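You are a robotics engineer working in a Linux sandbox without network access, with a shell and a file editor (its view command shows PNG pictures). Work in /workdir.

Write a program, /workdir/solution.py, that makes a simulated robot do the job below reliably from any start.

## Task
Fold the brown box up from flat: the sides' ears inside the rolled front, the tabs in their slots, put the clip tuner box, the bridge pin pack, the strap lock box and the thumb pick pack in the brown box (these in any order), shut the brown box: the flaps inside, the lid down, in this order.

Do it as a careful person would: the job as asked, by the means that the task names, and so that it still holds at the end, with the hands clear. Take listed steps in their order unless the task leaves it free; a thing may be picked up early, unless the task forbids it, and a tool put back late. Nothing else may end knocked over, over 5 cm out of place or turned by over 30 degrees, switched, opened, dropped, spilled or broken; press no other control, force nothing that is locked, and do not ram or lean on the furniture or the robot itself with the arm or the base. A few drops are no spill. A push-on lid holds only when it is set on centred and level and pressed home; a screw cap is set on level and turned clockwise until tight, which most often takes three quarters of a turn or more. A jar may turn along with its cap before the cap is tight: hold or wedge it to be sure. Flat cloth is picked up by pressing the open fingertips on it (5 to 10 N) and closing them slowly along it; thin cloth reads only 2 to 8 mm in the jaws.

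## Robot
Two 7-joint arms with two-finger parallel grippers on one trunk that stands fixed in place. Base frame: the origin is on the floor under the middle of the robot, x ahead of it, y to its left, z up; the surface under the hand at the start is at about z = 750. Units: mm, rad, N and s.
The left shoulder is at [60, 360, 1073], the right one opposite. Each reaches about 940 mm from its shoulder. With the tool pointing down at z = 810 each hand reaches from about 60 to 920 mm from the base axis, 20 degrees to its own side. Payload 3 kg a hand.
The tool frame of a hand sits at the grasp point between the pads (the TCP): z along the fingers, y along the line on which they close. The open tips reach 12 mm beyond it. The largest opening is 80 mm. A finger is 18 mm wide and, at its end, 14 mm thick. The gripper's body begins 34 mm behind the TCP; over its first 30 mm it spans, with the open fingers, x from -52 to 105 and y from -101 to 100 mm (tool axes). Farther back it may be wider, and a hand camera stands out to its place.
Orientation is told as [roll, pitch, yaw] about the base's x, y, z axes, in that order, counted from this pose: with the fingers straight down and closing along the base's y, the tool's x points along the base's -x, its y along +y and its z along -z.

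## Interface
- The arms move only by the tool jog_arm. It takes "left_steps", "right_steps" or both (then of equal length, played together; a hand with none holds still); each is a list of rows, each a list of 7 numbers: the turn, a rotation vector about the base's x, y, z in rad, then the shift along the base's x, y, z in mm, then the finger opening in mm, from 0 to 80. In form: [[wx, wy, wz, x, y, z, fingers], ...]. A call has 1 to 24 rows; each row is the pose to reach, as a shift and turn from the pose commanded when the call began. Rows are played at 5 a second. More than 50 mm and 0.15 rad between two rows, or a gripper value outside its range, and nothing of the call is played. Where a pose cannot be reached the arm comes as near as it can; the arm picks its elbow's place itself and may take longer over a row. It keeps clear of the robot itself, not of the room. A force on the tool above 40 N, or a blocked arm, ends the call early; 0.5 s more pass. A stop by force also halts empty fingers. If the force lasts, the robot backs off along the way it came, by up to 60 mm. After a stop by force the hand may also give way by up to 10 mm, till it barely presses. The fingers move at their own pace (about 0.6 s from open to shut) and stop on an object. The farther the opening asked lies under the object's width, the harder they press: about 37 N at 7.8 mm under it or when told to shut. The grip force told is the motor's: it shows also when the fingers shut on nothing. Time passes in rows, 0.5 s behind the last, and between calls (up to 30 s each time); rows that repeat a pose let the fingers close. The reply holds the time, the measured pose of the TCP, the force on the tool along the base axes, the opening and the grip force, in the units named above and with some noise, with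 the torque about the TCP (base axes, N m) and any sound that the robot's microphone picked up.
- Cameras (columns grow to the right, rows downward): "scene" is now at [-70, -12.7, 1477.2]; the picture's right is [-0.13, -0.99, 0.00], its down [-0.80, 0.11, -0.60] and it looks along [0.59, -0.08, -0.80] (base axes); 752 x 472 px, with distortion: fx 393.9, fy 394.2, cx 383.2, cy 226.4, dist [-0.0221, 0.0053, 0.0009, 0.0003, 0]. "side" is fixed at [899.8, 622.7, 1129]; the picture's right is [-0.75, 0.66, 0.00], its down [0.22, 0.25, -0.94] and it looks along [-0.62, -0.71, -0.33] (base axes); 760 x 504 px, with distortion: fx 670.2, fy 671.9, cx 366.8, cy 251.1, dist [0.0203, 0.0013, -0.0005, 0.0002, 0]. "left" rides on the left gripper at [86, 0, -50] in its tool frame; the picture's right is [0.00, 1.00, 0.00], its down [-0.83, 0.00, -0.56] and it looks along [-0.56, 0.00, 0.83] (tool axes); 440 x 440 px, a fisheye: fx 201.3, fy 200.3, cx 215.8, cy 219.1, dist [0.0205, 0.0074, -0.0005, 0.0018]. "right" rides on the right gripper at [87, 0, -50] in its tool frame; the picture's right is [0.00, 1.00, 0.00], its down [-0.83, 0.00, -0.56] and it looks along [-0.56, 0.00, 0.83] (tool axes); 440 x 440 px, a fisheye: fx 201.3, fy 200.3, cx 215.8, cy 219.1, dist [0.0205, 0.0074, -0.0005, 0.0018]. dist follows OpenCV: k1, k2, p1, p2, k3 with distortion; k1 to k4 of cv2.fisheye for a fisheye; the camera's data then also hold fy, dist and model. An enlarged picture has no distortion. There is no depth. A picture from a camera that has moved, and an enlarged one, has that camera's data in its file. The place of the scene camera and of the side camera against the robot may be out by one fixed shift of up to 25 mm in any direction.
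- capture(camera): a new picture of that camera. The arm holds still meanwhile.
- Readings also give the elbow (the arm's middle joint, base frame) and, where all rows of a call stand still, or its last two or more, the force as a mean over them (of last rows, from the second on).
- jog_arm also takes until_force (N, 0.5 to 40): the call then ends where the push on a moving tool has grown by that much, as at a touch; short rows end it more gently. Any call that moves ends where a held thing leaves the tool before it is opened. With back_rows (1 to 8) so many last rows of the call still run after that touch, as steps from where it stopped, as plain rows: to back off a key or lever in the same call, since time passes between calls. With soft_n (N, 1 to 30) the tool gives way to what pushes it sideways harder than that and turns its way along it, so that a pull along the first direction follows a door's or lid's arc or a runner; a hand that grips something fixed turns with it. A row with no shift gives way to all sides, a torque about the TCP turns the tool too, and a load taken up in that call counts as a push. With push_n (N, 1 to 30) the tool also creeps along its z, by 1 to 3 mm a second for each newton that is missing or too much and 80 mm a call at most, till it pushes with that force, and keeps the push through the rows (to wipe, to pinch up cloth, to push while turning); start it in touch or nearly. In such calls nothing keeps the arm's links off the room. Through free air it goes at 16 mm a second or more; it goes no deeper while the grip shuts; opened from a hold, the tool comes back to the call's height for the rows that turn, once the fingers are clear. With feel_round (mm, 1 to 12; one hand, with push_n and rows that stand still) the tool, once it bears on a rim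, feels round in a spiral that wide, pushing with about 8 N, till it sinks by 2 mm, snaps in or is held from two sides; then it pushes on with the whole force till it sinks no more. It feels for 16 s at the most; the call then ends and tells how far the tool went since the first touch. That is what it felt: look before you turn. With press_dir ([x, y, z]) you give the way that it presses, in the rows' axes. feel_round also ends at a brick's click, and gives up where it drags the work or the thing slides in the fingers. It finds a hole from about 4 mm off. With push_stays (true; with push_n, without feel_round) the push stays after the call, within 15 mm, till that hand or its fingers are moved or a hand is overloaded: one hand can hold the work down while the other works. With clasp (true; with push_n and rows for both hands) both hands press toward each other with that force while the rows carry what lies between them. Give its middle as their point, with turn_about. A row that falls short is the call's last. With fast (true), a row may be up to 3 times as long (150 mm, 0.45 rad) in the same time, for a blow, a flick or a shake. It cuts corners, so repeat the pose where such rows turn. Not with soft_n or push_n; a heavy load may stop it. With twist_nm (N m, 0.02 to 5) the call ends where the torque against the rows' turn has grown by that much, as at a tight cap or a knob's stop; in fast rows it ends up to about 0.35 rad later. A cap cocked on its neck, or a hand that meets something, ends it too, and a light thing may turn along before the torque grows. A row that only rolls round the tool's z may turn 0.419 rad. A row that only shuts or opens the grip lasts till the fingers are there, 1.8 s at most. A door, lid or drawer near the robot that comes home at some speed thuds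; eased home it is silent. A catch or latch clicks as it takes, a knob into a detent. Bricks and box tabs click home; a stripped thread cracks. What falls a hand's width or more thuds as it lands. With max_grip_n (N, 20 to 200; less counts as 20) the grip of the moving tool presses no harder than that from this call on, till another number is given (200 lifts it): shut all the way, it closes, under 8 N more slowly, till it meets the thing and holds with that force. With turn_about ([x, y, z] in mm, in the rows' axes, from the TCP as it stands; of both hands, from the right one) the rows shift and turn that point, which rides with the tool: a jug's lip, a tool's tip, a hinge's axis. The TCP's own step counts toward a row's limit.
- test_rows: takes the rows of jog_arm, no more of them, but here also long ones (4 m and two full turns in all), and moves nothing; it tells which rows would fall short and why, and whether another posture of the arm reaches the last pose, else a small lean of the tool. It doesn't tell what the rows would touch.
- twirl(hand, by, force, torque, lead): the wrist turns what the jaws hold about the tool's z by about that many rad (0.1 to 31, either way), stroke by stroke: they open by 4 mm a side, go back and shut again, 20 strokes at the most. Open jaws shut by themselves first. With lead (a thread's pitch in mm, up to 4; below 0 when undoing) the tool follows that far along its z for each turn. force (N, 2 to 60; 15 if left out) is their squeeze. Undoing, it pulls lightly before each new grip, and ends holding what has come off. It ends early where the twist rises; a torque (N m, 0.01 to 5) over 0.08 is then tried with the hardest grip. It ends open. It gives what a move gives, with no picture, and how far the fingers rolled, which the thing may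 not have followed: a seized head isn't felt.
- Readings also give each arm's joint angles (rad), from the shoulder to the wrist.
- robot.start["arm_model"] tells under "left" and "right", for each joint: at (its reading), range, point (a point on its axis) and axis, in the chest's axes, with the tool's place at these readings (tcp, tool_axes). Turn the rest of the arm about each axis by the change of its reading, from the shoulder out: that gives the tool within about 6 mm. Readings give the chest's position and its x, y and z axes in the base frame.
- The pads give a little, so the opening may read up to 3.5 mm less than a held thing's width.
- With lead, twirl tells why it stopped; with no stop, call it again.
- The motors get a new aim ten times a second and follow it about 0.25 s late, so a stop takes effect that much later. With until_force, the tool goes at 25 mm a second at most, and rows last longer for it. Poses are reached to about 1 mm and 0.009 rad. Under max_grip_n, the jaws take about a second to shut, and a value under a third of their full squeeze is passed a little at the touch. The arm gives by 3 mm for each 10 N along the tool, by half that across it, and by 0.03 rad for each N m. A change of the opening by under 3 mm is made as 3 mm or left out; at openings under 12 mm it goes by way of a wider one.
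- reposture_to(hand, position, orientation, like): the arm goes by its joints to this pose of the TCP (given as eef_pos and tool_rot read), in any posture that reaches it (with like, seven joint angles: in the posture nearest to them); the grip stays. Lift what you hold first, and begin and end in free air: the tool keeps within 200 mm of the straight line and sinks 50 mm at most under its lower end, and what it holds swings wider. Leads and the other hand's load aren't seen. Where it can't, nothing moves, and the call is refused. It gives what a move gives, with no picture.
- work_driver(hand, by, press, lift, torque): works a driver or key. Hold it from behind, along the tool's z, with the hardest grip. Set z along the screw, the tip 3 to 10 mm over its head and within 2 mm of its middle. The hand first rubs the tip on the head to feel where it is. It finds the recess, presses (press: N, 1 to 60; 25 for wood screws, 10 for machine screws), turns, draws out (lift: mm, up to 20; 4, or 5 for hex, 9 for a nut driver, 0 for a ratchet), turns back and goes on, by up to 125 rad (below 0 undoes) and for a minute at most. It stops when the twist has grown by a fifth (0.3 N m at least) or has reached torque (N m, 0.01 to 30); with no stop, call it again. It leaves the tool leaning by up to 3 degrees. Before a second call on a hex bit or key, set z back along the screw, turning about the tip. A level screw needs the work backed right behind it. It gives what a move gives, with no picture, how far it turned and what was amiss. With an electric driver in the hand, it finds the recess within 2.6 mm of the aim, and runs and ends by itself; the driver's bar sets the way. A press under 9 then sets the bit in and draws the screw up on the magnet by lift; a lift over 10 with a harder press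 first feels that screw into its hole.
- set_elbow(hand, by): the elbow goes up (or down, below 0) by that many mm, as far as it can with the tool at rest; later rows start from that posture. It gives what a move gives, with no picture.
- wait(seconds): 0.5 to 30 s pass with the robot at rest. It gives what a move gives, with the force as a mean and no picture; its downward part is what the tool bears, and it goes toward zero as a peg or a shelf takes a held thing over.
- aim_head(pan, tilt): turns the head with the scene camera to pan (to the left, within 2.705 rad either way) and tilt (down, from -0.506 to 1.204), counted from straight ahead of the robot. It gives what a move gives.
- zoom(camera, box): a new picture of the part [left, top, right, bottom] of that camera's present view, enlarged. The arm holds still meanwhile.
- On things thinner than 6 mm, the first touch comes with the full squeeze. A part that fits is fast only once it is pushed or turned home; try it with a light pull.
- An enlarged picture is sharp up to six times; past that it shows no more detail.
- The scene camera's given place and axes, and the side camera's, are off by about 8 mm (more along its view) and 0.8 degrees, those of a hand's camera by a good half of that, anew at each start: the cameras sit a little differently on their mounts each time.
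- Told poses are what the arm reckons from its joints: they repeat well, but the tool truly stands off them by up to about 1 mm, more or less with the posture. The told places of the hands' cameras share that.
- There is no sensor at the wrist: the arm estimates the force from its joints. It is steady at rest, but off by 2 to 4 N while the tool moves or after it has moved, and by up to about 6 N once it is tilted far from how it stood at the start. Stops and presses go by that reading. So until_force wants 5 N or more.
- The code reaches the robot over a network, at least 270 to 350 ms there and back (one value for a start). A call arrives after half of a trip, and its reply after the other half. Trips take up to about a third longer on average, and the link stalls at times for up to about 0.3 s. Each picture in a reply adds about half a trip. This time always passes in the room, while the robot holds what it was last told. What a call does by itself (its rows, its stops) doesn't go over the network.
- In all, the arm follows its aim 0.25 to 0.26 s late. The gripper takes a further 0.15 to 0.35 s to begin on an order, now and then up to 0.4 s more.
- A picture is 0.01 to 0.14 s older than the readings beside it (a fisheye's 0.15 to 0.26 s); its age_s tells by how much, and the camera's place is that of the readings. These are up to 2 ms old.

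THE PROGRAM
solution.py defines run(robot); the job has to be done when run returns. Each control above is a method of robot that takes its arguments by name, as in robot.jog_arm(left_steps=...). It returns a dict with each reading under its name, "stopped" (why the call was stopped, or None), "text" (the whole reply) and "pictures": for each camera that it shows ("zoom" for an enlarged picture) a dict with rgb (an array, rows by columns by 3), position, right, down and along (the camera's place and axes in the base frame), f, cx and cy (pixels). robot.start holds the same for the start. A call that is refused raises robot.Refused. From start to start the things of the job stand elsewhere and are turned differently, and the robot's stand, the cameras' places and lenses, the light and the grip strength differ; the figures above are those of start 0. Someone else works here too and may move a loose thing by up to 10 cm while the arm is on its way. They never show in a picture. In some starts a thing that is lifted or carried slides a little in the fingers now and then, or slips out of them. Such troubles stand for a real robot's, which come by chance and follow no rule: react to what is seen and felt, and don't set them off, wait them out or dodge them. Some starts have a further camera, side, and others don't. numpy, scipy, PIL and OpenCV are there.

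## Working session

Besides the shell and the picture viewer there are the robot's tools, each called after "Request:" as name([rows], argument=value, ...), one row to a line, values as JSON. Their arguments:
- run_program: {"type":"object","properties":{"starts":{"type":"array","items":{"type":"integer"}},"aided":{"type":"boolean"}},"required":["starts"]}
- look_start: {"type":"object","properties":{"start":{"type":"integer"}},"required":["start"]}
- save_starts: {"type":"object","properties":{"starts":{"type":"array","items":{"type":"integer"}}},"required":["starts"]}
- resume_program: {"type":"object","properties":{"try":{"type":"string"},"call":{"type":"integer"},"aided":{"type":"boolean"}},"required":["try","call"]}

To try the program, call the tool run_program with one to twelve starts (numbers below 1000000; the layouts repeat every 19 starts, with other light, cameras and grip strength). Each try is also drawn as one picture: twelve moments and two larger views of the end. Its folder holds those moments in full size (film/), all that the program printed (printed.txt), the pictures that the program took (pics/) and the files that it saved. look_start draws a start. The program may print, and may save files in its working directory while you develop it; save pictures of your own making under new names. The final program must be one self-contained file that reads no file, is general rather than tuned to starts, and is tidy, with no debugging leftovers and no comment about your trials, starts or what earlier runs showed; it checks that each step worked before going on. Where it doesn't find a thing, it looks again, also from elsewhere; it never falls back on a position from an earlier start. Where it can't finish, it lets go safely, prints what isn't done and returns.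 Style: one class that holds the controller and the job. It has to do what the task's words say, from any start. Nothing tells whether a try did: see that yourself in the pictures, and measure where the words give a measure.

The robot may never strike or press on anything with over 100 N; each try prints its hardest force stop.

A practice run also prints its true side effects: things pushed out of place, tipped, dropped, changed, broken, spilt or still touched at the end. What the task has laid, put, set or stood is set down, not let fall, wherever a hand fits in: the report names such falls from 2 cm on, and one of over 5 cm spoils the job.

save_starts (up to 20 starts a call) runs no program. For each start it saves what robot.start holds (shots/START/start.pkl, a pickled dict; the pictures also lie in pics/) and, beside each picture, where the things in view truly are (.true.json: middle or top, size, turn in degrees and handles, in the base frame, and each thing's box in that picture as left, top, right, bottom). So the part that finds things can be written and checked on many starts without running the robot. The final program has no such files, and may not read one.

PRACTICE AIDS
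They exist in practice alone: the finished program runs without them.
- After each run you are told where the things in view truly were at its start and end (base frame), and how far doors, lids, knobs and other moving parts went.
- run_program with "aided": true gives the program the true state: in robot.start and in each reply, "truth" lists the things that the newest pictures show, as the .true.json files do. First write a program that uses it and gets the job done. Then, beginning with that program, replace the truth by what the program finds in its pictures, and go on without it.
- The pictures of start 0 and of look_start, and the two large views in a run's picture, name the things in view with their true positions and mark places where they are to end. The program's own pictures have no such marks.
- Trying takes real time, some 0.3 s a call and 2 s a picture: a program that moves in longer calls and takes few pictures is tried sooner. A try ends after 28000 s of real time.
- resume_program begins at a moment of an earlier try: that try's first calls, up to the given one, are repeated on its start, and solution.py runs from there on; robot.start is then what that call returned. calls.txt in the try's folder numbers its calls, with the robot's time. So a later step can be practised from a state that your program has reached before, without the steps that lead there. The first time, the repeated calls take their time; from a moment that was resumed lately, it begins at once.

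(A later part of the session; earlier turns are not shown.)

Request:
run_program(starts=[235,236,237,238,239,240,241,242,243,244,245,246])

```text
start 235: the program ran to its end; ended at 775 s after 350 calls; force stops 1, the hardest at 40 N; side effects: none; picture: runs/116_start235/film.png
truly, at the start (base frame, mm): brown box middle [380.0, -32.0, 751.0], turned 13.0 degrees; clip tuner box middle [329.0, -283.0, 759.0], turned -60.0 degrees; brown box inside top [380.0, -30.0, 753.0], turned 13.0 degrees; bridge pin pack middle [331.0, 388.0, 758.0], turned 23.0 degrees; strap lock box middle [520.0, -325.0, 759.0], turned -98.0 degrees; thumb pick pack middle [502.0, 308.0, 758.0], turned -118.0 degrees; cross screwdriver middle [595.0, 270.0, 765.0], turned -97.0 degrees; brown box right front ear middle [498.0, -125.0, 751.0], turned to -0.0 degrees (shut 90.0, open 0.0); brown box inner wall middle [419.0, -201.0, 751.0], turned to 0.0 degrees (shut 90.0, open 0.0); brown box wall top middle [412.0, -173.0, 751.0], turned to -0.0 degrees (shut 90.0, open 0.0); brown box front wall middle [406.0, -146.0, 751.0], turned to -0.0 degrees (shut 90.0, open 0.0); largest hex key middle [677.0, 280.0, 765.0], turned to -0.0 degrees (shut 0.0, open 180.0); second hex key middle [683.0, 286.0, 765.0], turned to -0.0 degrees (shut 0.0, open 180.0); third hex key middle [687.0, 291.0, 765.0], turned to -0.0 degrees (shut 0.0, open 180.0); folding hex key set middle [685.0, 280.0, 761.0], turned -78.0 degrees; smallest hex key middle [691.0, 297.0, 765.0], turned to -0.0 degrees (shut 0.0, open 180.0)
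truly, at the end (base frame, mm): brown box middle [433.0, -43.0, 751.0], turned -1.0 degrees; clip tuner box middle [412.0, -75.0, 762.0], turned 179.0 degrees; brown box inside top [433.0, -41.0, 753.0], turned -1.0 degrees; bridge pin pack middle [468.0, -70.0, 761.0], turned 90.0 degrees; strap lock box middle [457.0, -1.0, 762.0], turned 179.0 degrees; thumb pick pack middle [400.0, -7.0, 761.0], turned -91.0 degrees; brown box wall top middle [432.0, -132.0, 802.0], turned to 88.4 degrees (shut 90.0, open 0.0); brown box right front ear middle [471.0, -132.0, 776.0], turned to 89.6 degrees (shut 90.0, open 0.0); brown box front wall middle [432.0, -135.0, 777.0], turned to 89.4 degrees (shut 90.0, open 0.0); brown box inner wall middle [432.0, -128.0, 777.0], turned to 90.8 degrees (shut 90.0, open 0.0); brown box lid flap middle [432.0, -123.0, 775.0], turned to 85.5 degrees (shut 90.0, open 0.0); brown box left front ear middle [392.0, -131.0, 777.0], turned to 89.6 degrees (shut 90.0, open 0.0); cross screwdriver middle [595.0, 270.0, 765.0], turned -97.0 degrees; brown box lid middle [433.0, -36.0, 799.0], turned to 94.2 degrees (shut 90.0, open 0.0); brown box right side middle [502.0, -44.0, 777.0], turned to 90.1 degrees (shut 90.0, open 0.0); brown box right lid wing middle [497.0, -40.0, 779.0], turned to 89.8 degrees (shut 90.0, open 0.0)
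truly, parts that move: brown box right front ear turns from 90 (shut) to 0 (open) degrees: -0 at the start, -62.2 to 90 on the way, 89.6 at the end; brown box inner wall turns from 90 (shut) to 0 (open) degrees: 0 at the start, 0 to 104.3 on the way, 90.8 at the end; brown box wall top turns from 90 (shut) to 0 (open) degrees: -0 at the start, -0 to 97.9 on the way, 88.4 at the end; brown box front wall turns from 90 (shut) to 0 (open) degrees: -0 at the start, -0.1 to 90.5 on the way, 89.4 at the end; largest hex key turns from 0 (shut) to 180 (open) degrees: -0 at the start, -0 to -0 on the way, -0 at the end; second hex key turns from 0 (shut) to 180 (open) degrees: -0 at the start, -0 to -0 on the way, -0 at the end; third hex key turns from 0 (shut) to 180 (open) degrees: -0 at the start, -0 to -0 on the way, -0 at the end; smallest hex key turns from 0 (shut) to 180 (open) degrees: -0 at the start, -0 to -0 on the way, -0 at the end
Trouble while trying to fold the near side: stopped in row 15 (right hand): the force on the tool passed its limit at 40 N (the readings are from after the stop); the commanded pose is now the measured one

start 236: the program ran to its end; ended at 684 s after 318 calls; force stops 0; side effects: none; picture: runs/116_start236/film.png
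truly, at the start (base frame, mm): brown box middle [485.0, -165.0, 751.0], turned 6.0 degrees; clip tuner box middle [469.0, -442.0, 759.0], turned -82.0 degrees; brown box inside top [485.0, -163.0, 753.0], turned 6.0 degrees; bridge pin pack middle [438.0, 317.0, 758.0], turned 7.0 degrees; strap lock box middle [546.0, -430.0, 759.0], turned -75.0 degrees; thumb pick pack middle [619.0, 248.0, 758.0], turned -78.0 degrees; brown box right lid wing middle [543.0, 74.0, 751.0], turned to 0.0 degrees (shut 90.0, open 0.0); brown box lid flap middle [448.0, 168.0, 751.0], turned to 0.0 degrees (shut 90.0, open 0.0); brown box lid middle [460.0, 62.0, 751.0], turned to 0.0 degrees (shut 90.0, open 0.0); brown box left lid wing middle [376.0, 56.0, 751.0], turned to 0.0 degrees (shut 90.0, open 0.0); cross screwdriver middle [695.0, 170.0, 765.0], turned -97.0 degrees; brown box right back ear middle [566.0, -39.0, 751.0], turned to 0.0 degrees (shut 90.0, open 0.0); brown box inner wall middle [504.0, -337.0, 751.0], turned to 0.0 degrees (shut 90.0, open 0.0); brown box wall top middle [501.0, -309.0, 751.0], turned to -0.0 degrees (shut 90.0, open 0.0); brown box back wall middle [472.0, -49.0, 751.0], turned to -0.0 degrees (shut 90.0, open 0.0); brown box front wall middle [498.0, -281.0, 751.0], turned to -0.0 degrees (shut 90.0, open 0.0)
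truly, at the end (base frame, mm): brown box middle [465.0, -111.0, 751.0], turned -1.0 degrees; clip tuner box middle [442.0, -142.0, 762.0], turned 178.0 degrees; brown box inside top [465.0, -109.0, 753.0], turned -1.0 degrees; bridge pin pack middle [500.0, -138.0, 761.0], turned 89.0 degrees; strap lock box middle [492.0, -70.0, 762.0], turned 178.0 degrees; thumb pick pack middle [431.0, -73.0, 761.0], turned -93.0 degrees; brown box wall top middle [464.0, -199.0, 802.0], turned to 88.0 degrees (shut 90.0, open 0.0); brown box right front ear middle [503.0, -200.0, 777.0], turned to 89.6 degrees (shut 90.0, open 0.0); brown box front wall middle [463.0, -202.0, 777.0], turned to 89.4 degrees (shut 90.0, open 0.0); brown box inner wall middle [464.0, -195.0, 777.0], turned to 91.2 degrees (shut 90.0, open 0.0); brown box lid flap middle [464.0, -191.0, 775.0], turned to 85.6 degrees (shut 90.0, open 0.0); brown box left front ear middle [424.0, -198.0, 777.0], turned to 89.6 degrees (shut 90.0, open 0.0); brown box lid middle [465.0, -104.0, 799.0], turned to 94.2 degrees (shut 90.0, open 0.0); brown box right side middle [534.0, -112.0, 777.0], turned to 89.9 degrees (shut 90.0, open 0.0); brown box right lid wing middle [530.0, -108.0, 779.0], turned to 89.6 degrees (shut 90.0, open 0.0); brown box left lid wing middle [402.0, -105.0, 779.0], turned to 93.8 degrees (shut 90.0, open 0.0)
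truly, parts that move: brown box right lid wing turns from 90 (shut) to 0 (open) degrees: 0 at the start, -0.1 to 172 on the way, 89.6 at the end; brown box lid flap turns from 90 (shut) to 0 (open) degrees: 0 at the start, 0 to 114.7 on the way, 85.6 at the end; brown box lid turns from 90 (shut) to 0 (open) degrees: 0 at the start, -3 to 94.2 on the way, 94.2 at the end; brown box left lid wing turns from 90 (shut) to 0 (open) degrees: 0 at the start, -0.2 to 172 on the way, 93.8 at the end; brown box right back ear turns from 90 (shut) to 0 (open) degrees: 0 at the start, -57.4 to 90.8 on the way, 89.5 at the end; brown box inner wall turns from 90 (shut) to 0 (open) degrees: 0 at the start, 0 to 108.9 on the way, 91.2 at the end; brown box wall top turns from 90 (shut) to 0 (open) degrees: -0 at the start, -0 to 98 on the way, 88 at the end; brown box back wall turns from 90 (shut) to 0 (open) degrees: -0 at the start, -0 to 90.5 on the way, 87.7 at the end

start 237: the program ran to its end; ended at 651 s after 308 calls; force stops 0; side effects: none; picture: runs/116_start237/film.png
truly, at the start (base frame, mm): brown box middle [602.0, -53.0, 751.0], turned -11.0 degrees; clip tuner box middle [561.0, -379.0, 759.0], turned -51.0 degrees; brown box inside top [602.0, -51.0, 753.0], turned -11.0 degrees; bridge pin pack middle [575.0, 362.0, 758.0], turned -77.0 degrees; strap lock box middle [705.0, -387.0, 759.0], turned 65.0 degrees; thumb pick pack middle [694.0, 354.0, 758.0], turned -164.0 degrees; brown box inner wall middle [570.0, -223.0, 751.0], turned to 0.0 degrees (shut 90.0, open 0.0); brown box wall top middle [575.0, -196.0, 751.0], turned to -0.0 degrees (shut 90.0, open 0.0); brown box right front ear middle [673.0, -186.0, 751.0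], turned to -0.0 degrees (shut 90.0, open 0.0); brown box front wall middle [580.0, -168.0, 751.0], turned to -0.0 degrees (shut 90.0, open 0.0); brown box left front ear middle [488.0, -151.0, 751.0], turned to -0.0 degrees (shut 90.0, open 0.0); brown box left lid wing middle [562.0, 190.0, 751.0], turned to 0.0 degrees (shut 90.0, open 0.0); brown box left back ear middle [531.0, 79.0, 751.0], turned to 0.0 degrees (shut 90.0, open 0.0); brown box right side middle [695.0, -71.0, 751.0], turned to -0.0 degrees (shut 90.0, open 0.0); brown box lid middle [644.0, 171.0, 751.0], turned to 0.0 degrees (shut 90.0, open 0.0); brown box back wall middle [624.0, 62.0, 751.0], turned to -0.0 degrees (shut 90.0, open 0.0)
truly, at the end (base frame, mm): brown box middle [566.0, -81.0, 751.0], turned 0.0 degrees; clip tuner box middle [543.0, -113.0, 762.0], turned -179.0 degrees; brown box inside top [566.0, -80.0, 753.0], turned 0.0 degrees; bridge pin pack middle [602.0, -108.0, 761.0], turned -90.0 degrees; strap lock box middle [592.0, -40.0, 762.0], turned -1.0 degrees; thumb pick pack middle [533.0, -44.0, 761.0], turned -90.0 degrees; brown box wall top middle [565.0, -170.0, 802.0], turned to 87.4 degrees (shut 90.0, open 0.0); brown box right front ear middle [605.0, -170.0, 777.0], turned to 89.6 degrees (shut 90.0, open 0.0); brown box front wall middle [565.0, -173.0, 777.0], turned to 89.4 degrees (shut 90.0, open 0.0); brown box inner wall middle [565.0, -166.0, 777.0], turned to 91.8 degrees (shut 90.0, open 0.0); brown box lid flap middle [565.0, -162.0, 775.0], turned to 86.0 degrees (shut 90.0, open 0.0); brown box left front ear middle [525.0, -170.0, 777.0], turned to 89.6 degrees (shut 90.0, open 0.0); brown box lid middle [566.0, -75.0, 799.0], turned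 to 93.8 degrees (shut 90.0, open 0.0); brown box right side middle [635.0, -82.0, 777.0], turned to 89.7 degrees (shut 90.0, open 0.0); brown box right lid wing middle [631.0, -78.0, 779.0], turned to 88.5 degrees (shut 90.0, open 0.0); brown box left lid wing middle [502.0, -77.0, 779.0], turned to 93.2 degrees (shut 90.0, open 0.0)
truly, parts that move: brown box inner wall turns from 90 (shut) to 0 (open) degrees: 0 at the start, 0 to 102.9 on the way, 91.8 at the end; brown box wall top turns from 90 (shut) to 0 (open) degrees: -0 at the start, -0 to 97.9 on the way, 87.4 at the end; brown box right front ear turns from 90 (shut) to 0 (open) degrees: -0 at the start, -53.2 to 90 on the way, 89.6 at the end; brown box front wall turns from 90 (shut) to 0 (open) degrees: -0 at the start, -0.1 to 90.5 on the way, 89.4 at the end; brown box left front ear turns from 90 (shut) to 0 (open) degrees: -0 at the start, -71.8 to 155.3 on the way, 89.6 at the end; brown box left lid wing turns from 90 (shut) to 0 (open) degrees: 0 at the start, -0.1 to 172 on the way, 93.2 at the end; brown box left back ear turns from 90 (shut) to 0 (open) degrees: 0 at the start, -71.8 to 172 on the way, 90 at the end; brown box right side turns from 90 (shut) to 0 (open) degrees: -0 at the start, -0 to 153.8 on the way, 89.7 at the end

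start 238: the program ran to its end; ended at 811 s after 364 calls; force stops 1, the hardest at 44 N; side effects: none; picture: runs/116_start238/film.png
truly, at the start (base frame, mm): brown box middle [371.0, -71.0, 751.0], turned 18.0 degrees; clip tuner box middle [270.0, -312.0, 759.0], turned -87.0 degrees; brown box inside top [370.0, -70.0, 753.0], turned 18.0 degrees; bridge pin pack middle [370.0, 397.0, 758.0], turned -150.0 degrees; strap lock box middle [412.0, -322.0, 759.0], turned -11.0 degrees; thumb pick pack middle [420.0, 295.0, 758.0], turned -64.0 degrees; microfibre cloth middle [637.0, -252.0, 753.0], its own corners [[502.0, -140.0, 753.0], [523.0, -378.0, 754.0], [764.0, -359.0, 753.0], [743.0, -121.0, 753.0]], 100% lying open; brown box right front ear middle [497.0, -154.0, 751.0], turned to -0.0 degrees (shut 90.0, open 0.0); brown box inner wall middle [424.0, -236.0, 751.0], turned to 0.0 degrees (shut 90.0, open 0.0); brown box wall top middle [416.0, -209.0, 751.0], turned to -0.0 degrees (shut 90.0, open 0.0); brown box front wall middle [407.0, -182.0, 751.0], turned to -0.0 degrees (shut 90.0, open 0.0); felt polishing block middle [630.0, 120.0, 763.0], turned -18.0 degrees; largest hex key middle [627.0, 280.0, 765.0], turned to -0.0 degrees (shut 0.0, open 180.0); second hex key middle [633.0, 286.0, 765.0], turned to -0.0 degrees (shut 0.0, open 180.0); cross screwdriver middle [545.0, 270.0, 765.0], turned -97.0 degrees; third hex key middle [637.0, 292.0, 765.0], turned to -0.0 degrees (shut 0.0, open 180.0)
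truly, at the end (base frame, mm): brown box middle [410.0, -93.0, 751.0], turned -1.0 degrees; clip tuner box middle [386.0, -126.0, 762.0], turned 178.0 degrees; brown box inside top [410.0, -92.0, 753.0], turned -1.0 degrees; bridge pin pack middle [444.0, -122.0, 761.0], turned -94.0 degrees; strap lock box middle [435.0, -53.0, 762.0], turned -1.0 degrees; thumb pick pack middle [377.0, -56.0, 761.0], turned -90.0 degrees; brown box wall top middle [409.0, -182.0, 802.0], turned to 88.5 degrees (shut 90.0, open 0.0); brown box right front ear middle [449.0, -182.0, 777.0], turned to 89.6 degrees (shut 90.0, open 0.0); brown box front wall middle [409.0, -185.0, 777.0], turned to 89.4 degrees (shut 90.0, open 0.0); brown box inner wall middle [409.0, -178.0, 777.0], turned to 90.7 degrees (shut 90.0, open 0.0); brown box lid flap middle [409.0, -174.0, 775.0], turned to 86.0 degrees (shut 90.0, open 0.0); cross screwdriver middle [545.0, 270.0, 765.0], turned -97.0 degrees; brown box left front ear middle [369.0, -181.0, 777.0], turned to 89.6 degrees (shut 90.0, open 0.0); brown box lid middle [410.0, -87.0, 798.0], turned to 93.9 degrees (shut 90.0, open 0.0); brown box right side middle [479.0, -94.0, 777.0], turned to 89.9 degrees (shut 90.0, open 0.0); brown box right lid wing middle [475.0, -90.0, 779.0], turned to 89.7 degrees (shut 90.0, open 0.0)
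truly, parts that move: brown box right front ear turns from 90 (shut) to 0 (open) degrees: -0 at the start, -60.3 to 90 on the way, 89.6 at the end; brown box inner wall turns from 90 (shut) to 0 (open) degrees: 0 at the start, 0 to 102.9 on the way, 90.7 at the end; brown box wall top turns from 90 (shut) to 0 (open) degrees: -0 at the start, -0 to 97.9 on the way, 88.5 at the end; brown box front wall turns from 90 (shut) to 0 (open) degrees: -0 at the start, -0.1 to 90.5 on the way, 89.4 at the end; largest hex key turns from 0 (shut) to 180 (open) degrees: -0 at the start, -0 to -0 on the way, -0 at the end; second hex key turns from 0 (shut) to 180 (open) degrees: -0 at the start, -0 to -0 on the way, -0 at the end; third hex key turns from 0 (shut) to 180 (open) degrees: -0 at the start, -0 to -0 on the way, -0 at the end; brown box right lid wing turns from 90 (shut) to 0 (open) degrees: 0 at the start, -0.1 to 170.6 on the way, 89.7 at the end
Trouble while trying to fold the near side: stopped in row 13 (right hand): the force on the tool passed its limit at 44 N (the readings are from after the stop); the commanded pose is now the measured one

start 239: the program ran to its end; ended at 897 s after 412 calls; force stops 1, the hardest at 42 N; side effects: none; picture: runs/116_start239/film.png
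truly, at the start (base frame, mm): brown box middle [483.0, -132.0, 751.0], turned -11.0 degrees; clip tuner box middle [414.0, -395.0, 759.0], turned -79.0 degrees; brown box inside top [483.0, -130.0, 753.0], turned -11.0 degrees; bridge pin pack middle [387.0, 321.0, 758.0], turned -129.0 degrees; strap lock box middle [546.0, -351.0, 759.0], turned -97.0 degrees; thumb pick pack middle [489.0, 282.0, 758.0], turned -132.0 degrees; brown box right front ear middle [553.0, -265.0, 751.0], turned to 0.0 degrees (shut 90.0, open 0.0); brown box inner wall middle [450.0, -302.0, 751.0], turned to -0.0 degrees (shut 90.0, open 0.0); brown box wall top middle [455.0, -274.0, 751.0], turned to -0.0 degrees (shut 90.0, open 0.0); brown box front wall middle [461.0, -247.0, 751.0], turned to -0.0 degrees (shut 90.0, open 0.0); microfibre cloth middle [737.0, -302.0, 753.0], its own corners [[602.0, -190.0, 753.0], [623.0, -428.0, 754.0], [864.0, -409.0, 753.0], [843.0, -171.0, 753.0]], 100% lying open; brown box left lid wing middle [444.0, 111.0, 751.0], turned to 0.0 degrees (shut 90.0, open 0.0); brown box left back ear middle [412.0, 0.0, 751.0], turned to 0.0 degrees (shut 90.0, open 0.0); brown box lid middle [526.0, 92.0, 751.0], turned to -0.0 degrees (shut 90.0, open 0.0); brown box back wall middle [505.0, -17.0, 751.0], turned to -0.0 degrees (shut 90.0, open 0.0); brown box right side middle [575.0, -150.0, 751.0], turned to 0.0 degrees (shut 90.0, open 0.0)
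truly, at the end (base frame, mm): brown box middle [460.0, -122.0, 751.0], turned -1.0 degrees; clip tuner box middle [433.0, -155.0, 762.0], turned 179.0 degrees; brown box inside top [460.0, -120.0, 753.0], turned -1.0 degrees; bridge pin pack middle [493.0, -150.0, 761.0], turned -90.0 degrees; strap lock box middle [482.0, -81.0, 762.0], turned -180.0 degrees; thumb pick pack middle [426.0, -86.0, 761.0], turned -94.0 degrees; brown box wall top middle [459.0, -210.0, 802.0], turned to 87.3 degrees (shut 90.0, open 0.0); brown box right front ear middle [499.0, -211.0, 777.0], turned to 89.6 degrees (shut 90.0, open 0.0); brown box front wall middle [459.0, -214.0, 777.0], turned to 89.4 degrees (shut 90.0, open 0.0); brown box inner wall middle [459.0, -207.0, 777.0], turned to 91.9 degrees (shut 90.0, open 0.0); brown box lid flap middle [459.0, -202.0, 777.0], turned to 86.8 degrees (shut 90.0, open 0.0); brown box left front ear middle [419.0, -210.0, 777.0], turned to 89.6 degrees (shut 90.0, open 0.0); cross screwdriver middle [645.0, 220.0, 765.0], turned -97.0 degrees; brown box lid middle [460.0, -116.0, 799.0], turned to 93.1 degrees (shut 90.0, open 0.0); brown box right side middle [529.0, -123.0, 777.0], turned to 89.7 degrees (shut 90.0, open 0.0); brown box right lid wing middle [524.0, -119.0, 780.0], turned to 89.7 degrees (shut 90.0, open 0.0)
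truly, parts that move: brown box right front ear turns from 90 (shut) to 0 (open) degrees: 0 at the start, -55.1 to 90 on the way, 89.6 at the end; brown box inner wall turns from 90 (shut) to 0 (open) degrees: -0 at the start, -0 to 108.5 on the way, 91.9 at the end; brown box wall top turns from 90 (shut) to 0 (open) degrees: -0 at the start, -0 to 97.9 on the way, 87.3 at the end; brown box front wall turns from 90 (shut) to 0 (open) degrees: -0 at the start, -0.1 to 90.5 on the way, 89.4 at the end; brown box left lid wing turns from 90 (shut) to 0 (open) degrees: 0 at the start, 0 to 172 on the way, 94 at the end; brown box left back ear turns from 90 (shut) to 0 (open) degrees: 0 at the start, -74.2 to 172 on the way, 91.8 at the end; brown box lid turns from 90 (shut) to 0 (open) degrees: -0 at the start, -2.3 to 93.1 on the way, 93.1 at the end; brown box back wall turns from 90 (shut) to 0 (open) degrees: -0 at the start, -0 to 90.5 on the way, 88.4 at the end
Trouble while trying to fold the near side: stopped in row 15 (right hand): the force on the tool passed its limit at 42 N (the readings are from after the stop); the commanded pose is now the measured one

start 240: the program ran to its end; ended at 815 s after 376 calls; force stops 1, the hardest at 41 N; side effects: none; picture: runs/116_start240/film.png
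truly, at the start (base frame, mm): brown box middle [420.0, -62.0, 751.0], turned 22.0 degrees; clip tuner box middle [366.0, -329.0, 759.0], turned -98.0 degrees; brown box inside top [419.0, -61.0, 753.0], turned 22.0 degrees; bridge pin pack middle [402.0, 389.0, 758.0], turned -78.0 degrees; strap lock box middle [443.0, -328.0, 759.0], turned -145.0 degrees; thumb pick pack middle [488.0, 381.0, 758.0], turned 160.0 degrees; brown box inner wall middle [485.0, -223.0, 751.0], turned to 0.0 degrees (shut 90.0, open 0.0); brown box wall top middle [474.0, -197.0, 751.0], turned to -0.0 degrees (shut 90.0, open 0.0); brown box front wall middle [464.0, -171.0, 751.0], turned to -0.0 degrees (shut 90.0, open 0.0); brown box right front ear middle [551.0, -136.0, 751.0], turned to -0.0 degrees (shut 90.0, open 0.0); cross screwdriver middle [595.0, 270.0, 765.0], turned -97.0 degrees; brown box left front ear middle [377.0, -207.0, 751.0], turned to -0.0 degrees (shut 90.0, open 0.0); brown box right lid wing middle [411.0, 184.0, 751.0], turned to 0.0 degrees (shut 90.0, open 0.0); largest hex key middle [677.0, 280.0, 765.0], turned to -0.0 degrees (shut 0.0, open 180.0); second hex key middle [683.0, 286.0, 765.0], turned to -0.0 degrees (shut 0.0, open 180.0); microfibre cloth middle [687.0, -252.0, 753.0], its own corners [[552.0, -140.0, 753.0], [573.0, -378.0, 754.0], [814.0, -359.0, 753.0], [793.0, -121.0, 753.0]], 100% lying open
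truly, at the end (base frame, mm): brown box middle [439.0, -82.0, 751.0], turned -1.0 degrees; clip tuner box middle [414.0, -114.0, 762.0], turned 179.0 degrees; brown box inside top [439.0, -81.0, 753.0], turned -1.0 degrees; bridge pin pack middle [471.0, -110.0, 761.0], turned -90.0 degrees; strap lock box middle [462.0, -41.0, 762.0], turned 179.0 degrees; thumb pick pack middle [405.0, -45.0, 761.0], turned -90.0 degrees; brown box wall top middle [437.0, -171.0, 802.0], turned to 87.7 degrees (shut 90.0, open 0.0); brown box right front ear middle [477.0, -172.0, 777.0], turned to 89.6 degrees (shut 90.0, open 0.0); brown box front wall middle [437.0, -174.0, 777.0], turned to 89.4 degrees (shut 90.0, open 0.0); brown box inner wall middle [437.0, -167.0, 777.0], turned to 91.5 degrees (shut 90.0, open 0.0); brown box lid flap middle [438.0, -163.0, 776.0], turned to 85.5 degrees (shut 90.0, open 0.0); brown box left front ear middle [397.0, -170.0, 777.0], turned to 89.6 degrees (shut 90.0, open 0.0); cross screwdriver middle [595.0, 270.0, 765.0], turned -97.0 degrees; brown box lid middle [439.0, -75.0, 799.0], turned to 94.2 degrees (shut 90.0, open 0.0); brown box right side middle [508.0, -84.0, 777.0], turned to 89.8 degrees (shut 90.0, open 0.0); brown box right lid wing middle [503.0, -79.0, 779.0], turned to 90.0 degrees (shut 90.0, open 0.0)
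truly, parts that move: brown box inner wall turns from 90 (shut) to 0 (open) degrees: 0 at the start, 0 to 108.8 on the way, 91.5 at the end; brown box wall top turns from 90 (shut) to 0 (open) degrees: -0 at the start, -0 to 98 on the way, 87.7 at the end; brown box front wall turns from 90 (shut) to 0 (open) degrees: -0 at the start, -0.1 to 90.5 on the way, 89.4 at the end; brown box right front ear turns from 90 (shut) to 0 (open) degrees: -0 at the start, -59.8 to 90 on the way, 89.6 at the end; brown box left front ear turns from 90 (shut) to 0 (open) degrees: -0 at the start, -71.4 to 156.3 on the way, 89.6 at the end; brown box right lid wing turns from 90 (shut) to 0 (open) degrees: 0 at the start, -0.1 to 169.1 on the way, 90 at the end; largest hex key turns from 0 (shut) to 180 (open) degrees: -0 at the start, -0 to -0 on the way, -0 at the end; second hex key turns from 0 (shut) to 180 (open) degrees: -0 at the start, -0 to -0 on the way, -0 at the end
Trouble while trying to fold the near side: stopped in row 15 (right hand): the force on the tool passed its limit at 41 N (the readings are from after the stop); the commanded pose is now the measured one
Trouble while trying to pack the clip tuner box: the clip tuner box slipped out
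Trouble while trying to pack the clip tuner box: the clip tuner box slipped out

start 241: the program ran to its end; ended at 904 s after 447 calls; force stops 0; side effects: none; picture: runs/116_start241/film.png
truly, at the start (base frame, mm): brown box middle [484.0, -3.0, 751.0], turned -16.0 degrees; clip tuner box middle [422.0, -279.0, 759.0], turned -117.0 degrees; brown box inside top [484.0, -1.0, 753.0], turned -16.0 degrees; bridge pin pack middle [376.0, 395.0, 758.0], turned -102.0 degrees; strap lock box middle [545.0, -337.0, 759.0], turned -34.0 degrees; thumb pick pack middle [379.0, 243.0, 758.0], turned -132.0 degrees; cross screwdriver middle [645.0, 270.0, 765.0], turned -97.0 degrees; brown box lid flap middle [577.0, 319.0, 751.0], turned to 0.0 degrees (shut 90.0, open 0.0); brown box lid middle [547.0, 216.0, 751.0], turned to 0.0 degrees (shut 90.0, open 0.0); brown box right lid wing middle [629.0, 196.0, 751.0], turned to -0.0 degrees (shut 90.0, open 0.0); largest hex key middle [727.0, 280.0, 765.0], turned to -0.0 degrees (shut 0.0, open 180.0); second hex key middle [733.0, 286.0, 765.0], turned to -0.0 degrees (shut 0.0, open 180.0); third hex key middle [737.0, 291.0, 765.0], turned to -0.0 degrees (shut 0.0, open 180.0); brown box right front ear middle [541.0, -142.0, 751.0], turned to 0.0 degrees (shut 90.0, open 0.0); smallest hex key middle [741.0, 297.0, 765.0], turned to -0.0 degrees (shut 0.0, open 180.0); folding hex key set middle [735.0, 280.0, 761.0], turned -78.0 degrees
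truly, at the end (base frame, mm): brown box middle [462.0, -102.0, 751.0], turned 0.0 degrees; clip tuner box middle [432.0, -134.0, 762.0], turned 179.0 degrees; brown box inside top [462.0, -101.0, 753.0], turned 0.0 degrees; bridge pin pack middle [499.0, -129.0, 761.0], turned -87.0 degrees; strap lock box middle [485.0, -60.0, 762.0], turned -1.0 degrees; thumb pick pack middle [427.0, -66.0, 761.0], turned -88.0 degrees; brown box wall top middle [461.0, -191.0, 802.0], turned to 85.5 degrees (shut 90.0, open 0.0); brown box right front ear middle [501.0, -191.0, 776.0], turned to 89.6 degrees (shut 90.0, open 0.0); brown box front wall middle [461.0, -194.0, 777.0], turned to 89.4 degrees (shut 90.0, open 0.0); brown box inner wall middle [461.0, -187.0, 777.0], turned to 93.6 degrees (shut 90.0, open 0.0); brown box lid flap middle [461.0, -183.0, 775.0], turned to 87.0 degrees (shut 90.0, open 0.0); brown box left front ear middle [421.0, -190.0, 777.0], turned to 89.6 degrees (shut 90.0, open 0.0); cross screwdriver middle [645.0, 270.0, 765.0], turned -97.0 degrees; brown box lid middle [462.0, -96.0, 798.0], turned to 93.0 degrees (shut 90.0, open 0.0); brown box right side middle [531.0, -103.0, 777.0], turned to 90.0 degrees (shut 90.0, open 0.0); brown box right lid wing middle [526.0, -99.0, 779.0], turned to 89.7 degrees (shut 90.0, open 0.0)
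truly, parts that move: brown box lid flap turns from 90 (shut) to 0 (open) degrees: 0 at the start, 0 to 119.1 on the way, 87 at the end; brown box lid turns from 90 (shut) to 0 (open) degrees: 0 at the start, -1.9 to 93 on the way, 93 at the end; brown box right lid wing turns from 90 (shut) to 0 (open) degrees: -0 at the start, -0 to 169.1 on the way, 89.7 at the end; largest hex key turns from 0 (shut) to 180 (open) degrees: -0 at the start, -0 to -0 on the way, -0 at the end; second hex key turns from 0 (shut) to 180 (open) degrees: -0 at the start, -0 to -0 on the way, -0 at the end; third hex key turns from 0 (shut) to 180 (open) degrees: -0 at the start, -0 to -0 on the way, -0 at the end; brown box right front ear turns from 90 (shut) to 0 (open) degrees: 0 at the start, -59.2 to 90.1 on the way, 89.6 at the end; smallest hex key turns from 0 (shut) to 180 (open) degrees: -0 at the start, -0 to -0 on the way, -0 at the end
Trouble while trying to pack the strap lock box: stopped in row 4 (right hand): the held thing left the tool; the commanded pose is now the measured one
Trouble while trying to pack the strap lock box: the strap lock box slipped out

start 242: the program ran to its end; ended at 788 s after 351 calls; force stops 1, the hardest at 43 N; side effects: none; picture: runs/116_start242/film.png
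truly, at the start (base frame, mm): brown box middle [407.0, -157.0, 751.0], turned 22.0 degrees; clip tuner box middle [381.0, -415.0, 759.0], turned -102.0 degrees; brown box inside top [407.0, -155.0, 753.0], turned 22.0 degrees; bridge pin pack middle [408.0, 244.0, 758.0], turned -83.0 degrees; strap lock box middle [508.0, -412.0, 759.0], turned -11.0 degrees; thumb pick pack middle [488.0, 210.0, 758.0], turned -82.0 degrees; brown box right back ear middle [451.0, -14.0, 751.0], turned to 0.0 degrees (shut 90.0, open 0.0); brown box right lid wing middle [398.0, 90.0, 751.0], turned to 0.0 degrees (shut 90.0, open 0.0); brown box inner wall middle [473.0, -317.0, 751.0], turned to 0.0 degrees (shut 90.0, open 0.0); brown box wall top middle [462.0, -291.0, 751.0], turned to -0.0 degrees (shut 90.0, open 0.0); brown box left front ear middle [365.0, -301.0, 751.0], turned to -0.0 degrees (shut 90.0, open 0.0); brown box front wall middle [451.0, -265.0, 751.0], turned to -0.0 degrees (shut 90.0, open 0.0); cross screwdriver middle [595.0, 170.0, 765.0], turned -97.0 degrees; brown box back wall middle [363.0, -49.0, 751.0], turned to -0.0 degrees (shut 90.0, open 0.0); brown box lid middle [321.0, 55.0, 751.0], turned to -0.0 degrees (shut 90.0, open 0.0); brown box right side middle [495.0, -121.0, 751.0], turned to -0.0 degrees (shut 90.0, open 0.0)
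truly, at the end (base frame, mm): brown box middle [432.0, -88.0, 751.0], turned -1.0 degrees; clip tuner box middle [408.0, -121.0, 762.0], turned 178.0 degrees; brown box inside top [432.0, -87.0, 753.0], turned -1.0 degrees; bridge pin pack middle [466.0, -118.0, 761.0], turned -89.0 degrees; strap lock box middle [458.0, -49.0, 762.0], turned -1.0 degrees; thumb pick pack middle [398.0, -51.0, 761.0], turned -89.0 degrees; brown box wall top middle [430.0, -177.0, 802.0], turned to 87.1 degrees (shut 90.0, open 0.0); brown box right front ear middle [470.0, -178.0, 777.0], turned to 89.6 degrees (shut 90.0, open 0.0); brown box front wall middle [430.0, -180.0, 777.0], turned to 89.4 degrees (shut 90.0, open 0.0); brown box inner wall middle [430.0, -173.0, 777.0], turned to 92.0 degrees (shut 90.0, open 0.0); brown box lid flap middle [430.0, -169.0, 775.0], turned to 86.0 degrees (shut 90.0, open 0.0); brown box left front ear middle [390.0, -176.0, 777.0], turned to 89.6 degrees (shut 90.0, open 0.0); brown box lid middle [432.0, -82.0, 798.0], turned to 93.9 degrees (shut 90.0, open 0.0); brown box right side middle [501.0, -90.0, 777.0], turned to 89.7 degrees (shut 90.0, open 0.0); cross screwdriver middle [595.0, 170.0, 765.0], turned -97.0 degrees; brown box right lid wing middle [496.0, -86.0, 779.0], turned to 89.8 degrees (shut 90.0, open 0.0)
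truly, parts that move: brown box right back ear turns from 90 (shut) to 0 (open) degrees: 0 at the start, -57.5 to 91 on the way, 90.3 at the end; brown box right lid wing turns from 90 (shut) to 0 (open) degrees: 0 at the start, -0.1 to 171.3 on the way, 89.8 at the end; brown box inner wall turns from 90 (shut) to 0 (open) degrees: 0 at the start, 0 to 110.2 on the way, 92 at the end; brown box wall top turns from 90 (shut) to 0 (open) degrees: -0 at the start, -0 to 98.1 on the way, 87.1 at the end; brown box left front ear turns from 90 (shut) to 0 (open) degrees: -0 at the start, -70.1 to 159.4 on the way, 89.6 at the end; brown box front wall turns from 90 (shut) to 0 (open) degrees: -0 at the start, -0.2 to 90.5 on the way, 89.4 at the end; brown box back wall turns from 90 (shut) to 0 (open) degrees: -0 at the start, -0 to 90.5 on the way, 88.3 at the end; brown box lid turns from 90 (shut) to 0 (open) degrees: -0 at the start, -2.5 to 93.9 on the way, 93.9 at the end
Trouble while trying to fold the near side: stopped in row 15 (right hand): the force on the tool passed its limit at 43 N (the readings are from after the stop); the commanded pose is now the measured one

start 243: the program ran to its end; ended at 755 s after 348 calls; force stops 1, the hardest at 40 N; side effects: none; picture: runs/116_start243/film.png
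truly, at the start (base frame, mm): brown box middle [527.0, -47.0, 751.0], turned 13.0 degrees; clip tuner box middle [432.0, -263.0, 759.0], turned -83.0 degrees; brown box inside top [527.0, -46.0, 753.0], turned 13.0 degrees; bridge pin pack middle [434.0, 388.0, 758.0], turned 17.0 degrees; strap lock box middle [591.0, -343.0, 759.0], turned -127.0 degrees; thumb pick pack middle [574.0, 342.0, 758.0], turned -75.0 degrees; brown box lid middle [477.0, 175.0, 751.0], turned to 0.0 degrees (shut 90.0, open 0.0); brown box wall top middle [560.0, -189.0, 751.0], turned to -0.0 degrees (shut 90.0, open 0.0); brown box front wall middle [553.0, -161.0, 751.0], turned to -0.0 degrees (shut 90.0, open 0.0); brown box lid flap middle [453.0, 279.0, 751.0], turned to 0.0 degrees (shut 90.0, open 0.0); brown box inner wall middle [566.0, -216.0, 751.0], turned to 0.0 degrees (shut 90.0, open 0.0); brown box left front ear middle [462.0, -183.0, 751.0], turned to -0.0 degrees (shut 90.0, open 0.0); brown box right lid wing middle [558.0, 197.0, 751.0], turned to 0.0 degrees (shut 90.0, open 0.0); brown box left lid wing middle [394.0, 160.0, 751.0], turned to 0.0 degrees (shut 90.0, open 0.0); brown box right front ear middle [645.0, -141.0, 751.0], turned to -0.0 degrees (shut 90.0, open 0.0); brown box back wall middle [501.0, 66.0, 751.0], turned to -0.0 degrees (shut 90.0, open 0.0)
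truly, at the end (base frame, mm): brown box middle [466.0, -68.0, 751.0], turned 0.0 degrees; clip tuner box middle [447.0, -101.0, 762.0], turned 180.0 degrees; brown box inside top [466.0, -66.0, 753.0], turned 0.0 degrees; bridge pin pack middle [504.0, -96.0, 761.0], turned 91.0 degrees; strap lock box middle [491.0, -28.0, 762.0], turned -180.0 degrees; thumb pick pack middle [435.0, -33.0, 761.0], turned -91.0 degrees; brown box wall top middle [466.0, -156.0, 802.0], turned to 85.0 degrees (shut 90.0, open 0.0); brown box right front ear middle [506.0, -156.0, 777.0], turned to 89.6 degrees (shut 90.0, open 0.0); brown box front wall middle [466.0, -160.0, 777.0], turned to 89.5 degrees (shut 90.0, open 0.0); brown box inner wall middle [466.0, -153.0, 777.0], turned to 94.1 degrees (shut 90.0, open 0.0); brown box lid flap middle [466.0, -148.0, 776.0], turned to 86.5 degrees (shut 90.0, open 0.0); brown box left front ear middle [426.0, -156.0, 777.0], turned to 89.6 degrees (shut 90.0, open 0.0); brown box lid middle [466.0, -61.0, 799.0], turned to 93.4 degrees (shut 90.0, open 0.0); brown box right side middle [535.0, -68.0, 777.0], turned to 89.9 degrees (shut 90.0, open 0.0); brown box right lid wing middle [531.0, -64.0, 779.0], turned to 89.8 degrees (shut 90.0, open 0.0); cross screwdriver middle [695.0, 270.0, 765.0], turned -97.0 degrees
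truly, parts that move: brown box lid turns from 90 (shut) to 0 (open) degrees: 0 at the start, -2.6 to 93.4 on the way, 93.4 at the end; brown box wall top turns from 90 (shut) to 0 (open) degrees: -0 at the start, -0.5 to 98.2 on the way, 85 at the end; brown box front wall turns from 90 (shut) to 0 (open) degrees: -0 at the start, -0.1 to 90.5 on the way, 89.5 at the end; brown box lid flap turns from 90 (shut) to 0 (open) degrees: 0 at the start, 0 to 118.8 on the way, 86.5 at the end; brown box inner wall turns from 90 (shut) to 0 (open) degrees: 0 at the start, -0.2 to 109.2 on the way, 94.1 at the end; brown box left front ear turns from 90 (shut) to 0 (open) degrees: -0 at the start, -72.2 to 155 on the way, 89.6 at the end; brown box right lid wing turns from 90 (shut) to 0 (open) degrees: 0 at the start, -0.1 to 172 on the way, 89.8 at the end; brown box left lid wing turns from 90 (shut) to 0 (open) degrees: 0 at the start, 0 to 172 on the way, 93.6 at the end
Trouble while trying to fold the far side: stopped in row 4 (right hand): the force on the tool passed its limit at 40 N (the readings are from after the stop); the commanded pose is now the measured one

start 244: the program ran to its end; ended at 889 s after 398 calls; force stops 1, the hardest at 40 N; side effects: none; picture: runs/116_start244/film.png
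truly, at the start (base frame, mm): brown box middle [571.0, -3.0, 751.0], turned -35.0 degrees; clip tuner box middle [318.0, -154.0, 759.0], turned -103.0 degrees; brown box inside top [572.0, -2.0, 753.0], turned -35.0 degrees; bridge pin pack middle [843.0, 287.0, 758.0], turned 110.0 degrees; strap lock box middle [451.0, -298.0, 759.0], turned -110.0 degrees; thumb pick pack middle [867.0, 167.0, 758.0], turned -116.0 degrees; brown box inner wall middle [471.0, -145.0, 751.0], turned to 0.0 degrees (shut 90.0, open 0.0); brown box wall top middle [487.0, -122.0, 751.0], turned to -0.0 degrees (shut 90.0, open 0.0); brown box front wall middle [504.0, -99.0, 751.0], turned to -0.0 degrees (shut 90.0, open 0.0); brown box right front ear middle [580.0, -154.0, 751.0], turned to -0.0 degrees (shut 90.0, open 0.0); brown box left front ear middle [426.0, -45.0, 751.0], turned to -0.0 degrees (shut 90.0, open 0.0); brown box right side middle [648.0, -58.0, 751.0], turned to -0.0 degrees (shut 90.0, open 0.0); brown box left side middle [494.0, 51.0, 751.0], turned to -0.0 degrees (shut 90.0, open 0.0); marker pen middle [725.0, -103.0, 759.0], turned -144.0 degrees; microfibre cloth middle [626.0, -345.0, 753.0], its own corners [[610.0, -171.0, 753.0], [456.0, -354.0, 754.0], [640.0, -511.0, 753.0], [793.0, -328.0, 753.0]], 100% lying open; brown box back wall middle [638.0, 92.0, 751.0], turned to -0.0 degrees (shut 90.0, open 0.0)
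truly, at the end (base frame, mm): brown box middle [473.0, -50.0, 751.0], turned -44.0 degrees; clip tuner box middle [433.0, -56.0, 762.0], turned 137.0 degrees; brown box inside top [474.0, -48.0, 753.0], turned -44.0 degrees; bridge pin pack middle [480.0, -95.0, 761.0], turned 45.0 degrees; strap lock box middle [521.0, -38.0, 762.0], turned 136.0 degrees; thumb pick pack middle [474.0, -1.0, 761.0], turned -135.0 degrees; brown box wall top middle [412.0, -113.0, 802.0], turned to 87.5 degrees (shut 90.0, open 0.0); brown box right front ear middle [440.0, -141.0, 776.0], turned to 89.6 degrees (shut 90.0, open 0.0); brown box front wall middle [409.0, -116.0, 777.0], turned to 89.4 degrees (shut 90.0, open 0.0); brown box inner wall middle [414.0, -111.0, 777.0], turned to 91.7 degrees (shut 90.0, open 0.0); brown box lid flap middle [417.0, -107.0, 774.0], turned to 85.5 degrees (shut 90.0, open 0.0); brown box left front ear middle [383.0, -86.0, 777.0], turned to 89.6 degrees (shut 90.0, open 0.0); brown box lid middle [478.0, -45.0, 798.0], turned to 94.3 degrees (shut 90.0, open 0.0); brown box right side middle [523.0, -97.0, 777.0], turned to 90.1 degrees (shut 90.0, open 0.0); brown box right lid wing middle [523.0, -91.0, 778.0], turned to 89.6 degrees (shut 90.0, open 0.0); cross screwdriver middle [930.0, 88.0, 765.0], turned -142.0 degrees
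truly, parts that move: brown box inner wall turns from 90 (shut) to 0 (open) degrees: 0 at the start, 0 to 108.4 on the way, 91.7 at the end; brown box wall top turns from 90 (shut) to 0 (open) degrees: -0 at the start, -0 to 98.1 on the way, 87.5 at the end; brown box front wall turns from 90 (shut) to 0 (open) degrees: -0 at the start, -0.1 to 90.5 on the way, 89.4 at the end; brown box right front ear turns from 90 (shut) to 0 (open) degrees: -0 at the start, -68.5 to 90 on the way, 89.6 at the end; brown box left front ear turns from 90 (shut) to 0 (open) degrees: -0 at the start, -65.1 to 153.2 on the way, 89.6 at the end; brown box right side turns from 90 (shut) to 0 (open) degrees: -0 at the start, -0 to 158 on the way, 90.1 at the end; brown box left side turns from 90 (shut) to 0 (open) degrees: -0 at the start, -0 to 156.9 on the way, 89.6 at the end; brown box back wall turns from 90 (shut) to 0 (open) degrees: -0 at the start, -0 to 90.5 on the way, 87.9 at the end
Trouble while trying to clear the way: a finger came down on something
Trouble while trying to fold the near side: stopped in row 14 (left hand): the force on the tool passed its limit at 40 N (the readings are from after the stop); the commanded pose is now the measured one

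start 245: the program ran to its end; ended at 829 s after 387 calls; force stops 1, the hardest at 41 N; side effects: none; picture: runs/116_start245/film.png
truly, at the start (base frame, mm): brown box middle [345.0, 21.0, 751.0], turned -21.0 degrees; clip tuner box middle [332.0, -248.0, 759.0], turned 35.0 degrees; brown box inside top [346.0, 23.0, 753.0], turned -21.0 degrees; bridge pin pack middle [295.0, 448.0, 758.0], turned -106.0 degrees; strap lock box middle [445.0, -291.0, 759.0], turned -102.0 degrees; thumb pick pack middle [387.0, 395.0, 758.0], turned -130.0 degrees; cross screwdriver middle [545.0, 320.0, 765.0], turned -97.0 degrees; largest hex key middle [627.0, 330.0, 765.0], turned to -0.0 degrees (shut 0.0, open 180.0); second hex key middle [633.0, 336.0, 765.0], turned to -0.0 degrees (shut 0.0, open 180.0); third hex key middle [638.0, 342.0, 765.0], turned to -0.0 degrees (shut 0.0, open 180.0); smallest hex key middle [641.0, 347.0, 765.0], turned to -0.0 degrees (shut 0.0, open 180.0); folding hex key set middle [635.0, 330.0, 761.0], turned -78.0 degrees; brown box lid flap middle [463.0, 335.0, 751.0], turned to 0.0 degrees (shut 90.0, open 0.0); brown box right lid wing middle [505.0, 208.0, 751.0], turned to -0.0 degrees (shut 90.0, open 0.0); felt polishing block middle [630.0, 170.0, 763.0], turned -18.0 degrees; brown box lid middle [425.0, 235.0, 751.0], turned to -0.0 degrees (shut 90.0, open 0.0)
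truly, at the end (base frame, mm): brown box middle [407.0, -53.0, 751.0], turned 3.0 degrees; clip tuner box middle [379.0, -85.0, 762.0], turned 2.0 degrees; brown box inside top [407.0, -51.0, 753.0], turned 3.0 degrees; bridge pin pack middle [446.0, -75.0, 761.0], turned -87.0 degrees; strap lock box middle [426.0, -9.0, 762.0], turned -176.0 degrees; thumb pick pack middle [373.0, -20.0, 761.0], turned -87.0 degrees; brown box wall top middle [411.0, -142.0, 802.0], turned to 85.9 degrees (shut 90.0, open 0.0); brown box right front ear middle [451.0, -140.0, 777.0], turned to 89.6 degrees (shut 90.0, open 0.0); brown box front wall middle [411.0, -145.0, 777.0], turned to 89.4 degrees (shut 90.0, open 0.0); brown box inner wall middle [411.0, -138.0, 777.0], turned to 93.3 degrees (shut 90.0, open 0.0); brown box lid flap middle [410.0, -134.0, 775.0], turned to 86.3 degrees (shut 90.0, open 0.0); brown box left front ear middle [371.0, -143.0, 777.0], turned to 89.6 degrees (shut 90.0, open 0.0); cross screwdriver middle [545.0, 320.0, 765.0], turned -97.0 degrees; brown box lid middle [406.0, -47.0, 799.0], turned to 93.6 degrees (shut 90.0, open 0.0); brown box right side middle [476.0, -50.0, 777.0], turned to 89.5 degrees (shut 90.0, open 0.0); brown box right lid wing middle [471.0, -46.0, 779.0], turned to 89.6 degrees (shut 90.0, open 0.0)
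truly, parts that move: largest hex key turns from 0 (shut) to 180 (open) degrees: -0 at the start, -0 to -0 on the way, -0 at the end; second hex key turns from 0 (shut) to 180 (open) degrees: -0 at the start, -0 to -0 on the way, -0 at the end; third hex key turns from 0 (shut) to 180 (open) degrees: -0 at the start, -0 to -0 on the way, -0 at the end; smallest hex key turns from 0 (shut) to 180 (open) degrees: -0 at the start, -0 to -0 on the way, -0 at the end; brown box lid flap turns from 90 (shut) to 0 (open) degrees: 0 at the start, -0.1 to 120.4 on the way, 86.3 at the end; brown box right lid wing turns from 90 (shut) to 0 (open) degrees: -0 at the start, -0.1 to 167.4 on the way, 89.6 at the end; brown box lid turns from 90 (shut) to 0 (open) degrees: -0 at the start, -3.5 to 93.6 on the way, 93.6 at the end; brown box right front ear turns from 90 (shut) to 0 (open) degrees: 0 at the start, -61.2 to 90 on the way, 89.6 at the end
Trouble while trying to fold the near side: stopped in row 14 (right hand): the force on the tool passed its limit at 41 N (the readings are from after the stop); the commanded pose is now the measured one

start 246: the program ran to its end; ended at 787 s after 355 calls; force stops 0; side effects: none; picture: runs/116_start246/film.png
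truly, at the start (base frame, mm): brown box middle [390.0, -227.0, 751.0], turned -6.0 degrees; clip tuner box middle [344.0, -484.0, 759.0], turned -90.0 degrees; brown box inside top [391.0, -225.0, 753.0], turned -6.0 degrees; bridge pin pack middle [355.0, 253.0, 758.0], turned -90.0 degrees; strap lock box middle [512.0, -483.0, 759.0], turned -106.0 degrees; thumb pick pack middle [509.0, 228.0, 758.0], turned -118.0 degrees; brown box right front ear middle [472.0, -353.0, 751.0], turned to -0.0 degrees (shut 90.0, open 0.0); felt polishing block middle [680.0, -30.0, 763.0], turned -18.0 degrees; brown box inner wall middle [373.0, -399.0, 751.0], turned to 0.0 degrees (shut 90.0, open 0.0); brown box wall top middle [376.0, -371.0, 751.0], turned to -0.0 degrees (shut 90.0, open 0.0); felt oiling block middle [662.0, -120.0, 763.0], turned 18.0 degrees; brown box front wall middle [379.0, -343.0, 751.0], turned to -0.0 degrees (shut 90.0, open 0.0); microfibre cloth middle [687.0, -402.0, 753.0], its own corners [[552.0, -290.0, 753.0], [573.0, -528.0, 754.0], [814.0, -509.0, 753.0], [793.0, -271.0, 753.0]], 100% lying open; brown box right lid wing middle [497.0, -4.0, 751.0], turned to 0.0 degrees (shut 90.0, open 0.0); marker pen middle [585.0, -160.0, 759.0], turned -99.0 degrees; cross screwdriver middle [595.0, 120.0, 765.0], turned -97.0 degrees
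truly, at the end (base frame, mm): brown box middle [439.0, -102.0, 751.0], turned 0.0 degrees; clip tuner box middle [414.0, -135.0, 762.0], turned 180.0 degrees; brown box inside top [439.0, -100.0, 753.0], turned 0.0 degrees; bridge pin pack middle [476.0, -129.0, 761.0], turned -90.0 degrees; strap lock box middle [464.0, -60.0, 762.0], turned 179.0 degrees; thumb pick pack middle [406.0, -65.0, 761.0], turned -87.0 degrees; brown box wall top middle [439.0, -191.0, 802.0], turned to 88.0 degrees (shut 90.0, open 0.0); brown box right front ear middle [479.0, -190.0, 777.0], turned to 89.6 degrees (shut 90.0, open 0.0); brown box front wall middle [439.0, -194.0, 777.0], turned to 89.4 degrees (shut 90.0, open 0.0); brown box inner wall middle [439.0, -187.0, 777.0], turned to 91.2 degrees (shut 90.0, open 0.0); brown box lid flap middle [439.0, -183.0, 775.0], turned to 86.8 degrees (shut 90.0, open 0.0); brown box left front ear middle [399.0, -191.0, 777.0], turned to 89.6 degrees (shut 90.0, open 0.0); rusty stripped screw middle [609.0, 269.0, 753.0], turned 39.0 degrees; brown box lid middle [439.0, -96.0, 798.0], turned to 93.2 degrees (shut 90.0, open 0.0); guitar pick middle [618.0, 336.0, 752.0], turned -60.0 degrees; marker pen middle [585.0, -160.0, 759.0], turned -96.0 degrees
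truly, parts that move: brown box right front ear turns from 90 (shut) to 0 (open) degrees: -0 at the start, -60.1 to 90.1 on the way, 89.6 at the end; brown box inner wall turns from 90 (shut) to 0 (open) degrees: 0 at the start, 0 to 104 on the way, 91.2 at the end; brown box wall top turns from 90 (shut) to 0 (open) degrees: -0 at the start, -0 to 98.1 on the way, 88 at the end; brown box front wall turns from 90 (shut) to 0 (open) degrees: -0 at the start, -0.5 to 90.5 on the way, 89.4 at the end; brown box right lid wing turns from 90 (shut) to 0 (open) degrees: 0 at the start, -0.1 to 168.6 on the way, 89.9 at the end; brown box lid turns from 90 (shut) to 0 (open) degrees: 0 at the start, -3.2 to 93.2 on the way, 93.2 at the end; brown box left lid wing turns from 90 (shut) to 0 (open) degrees: 0 at the start, -0.1 to 172 on the way, 93.9 at the end; brown box lid flap turns from 90 (shut) to 0 (open) degrees: 0 at the start, 0 to 119.3 on the way, 86.8 at the end
```

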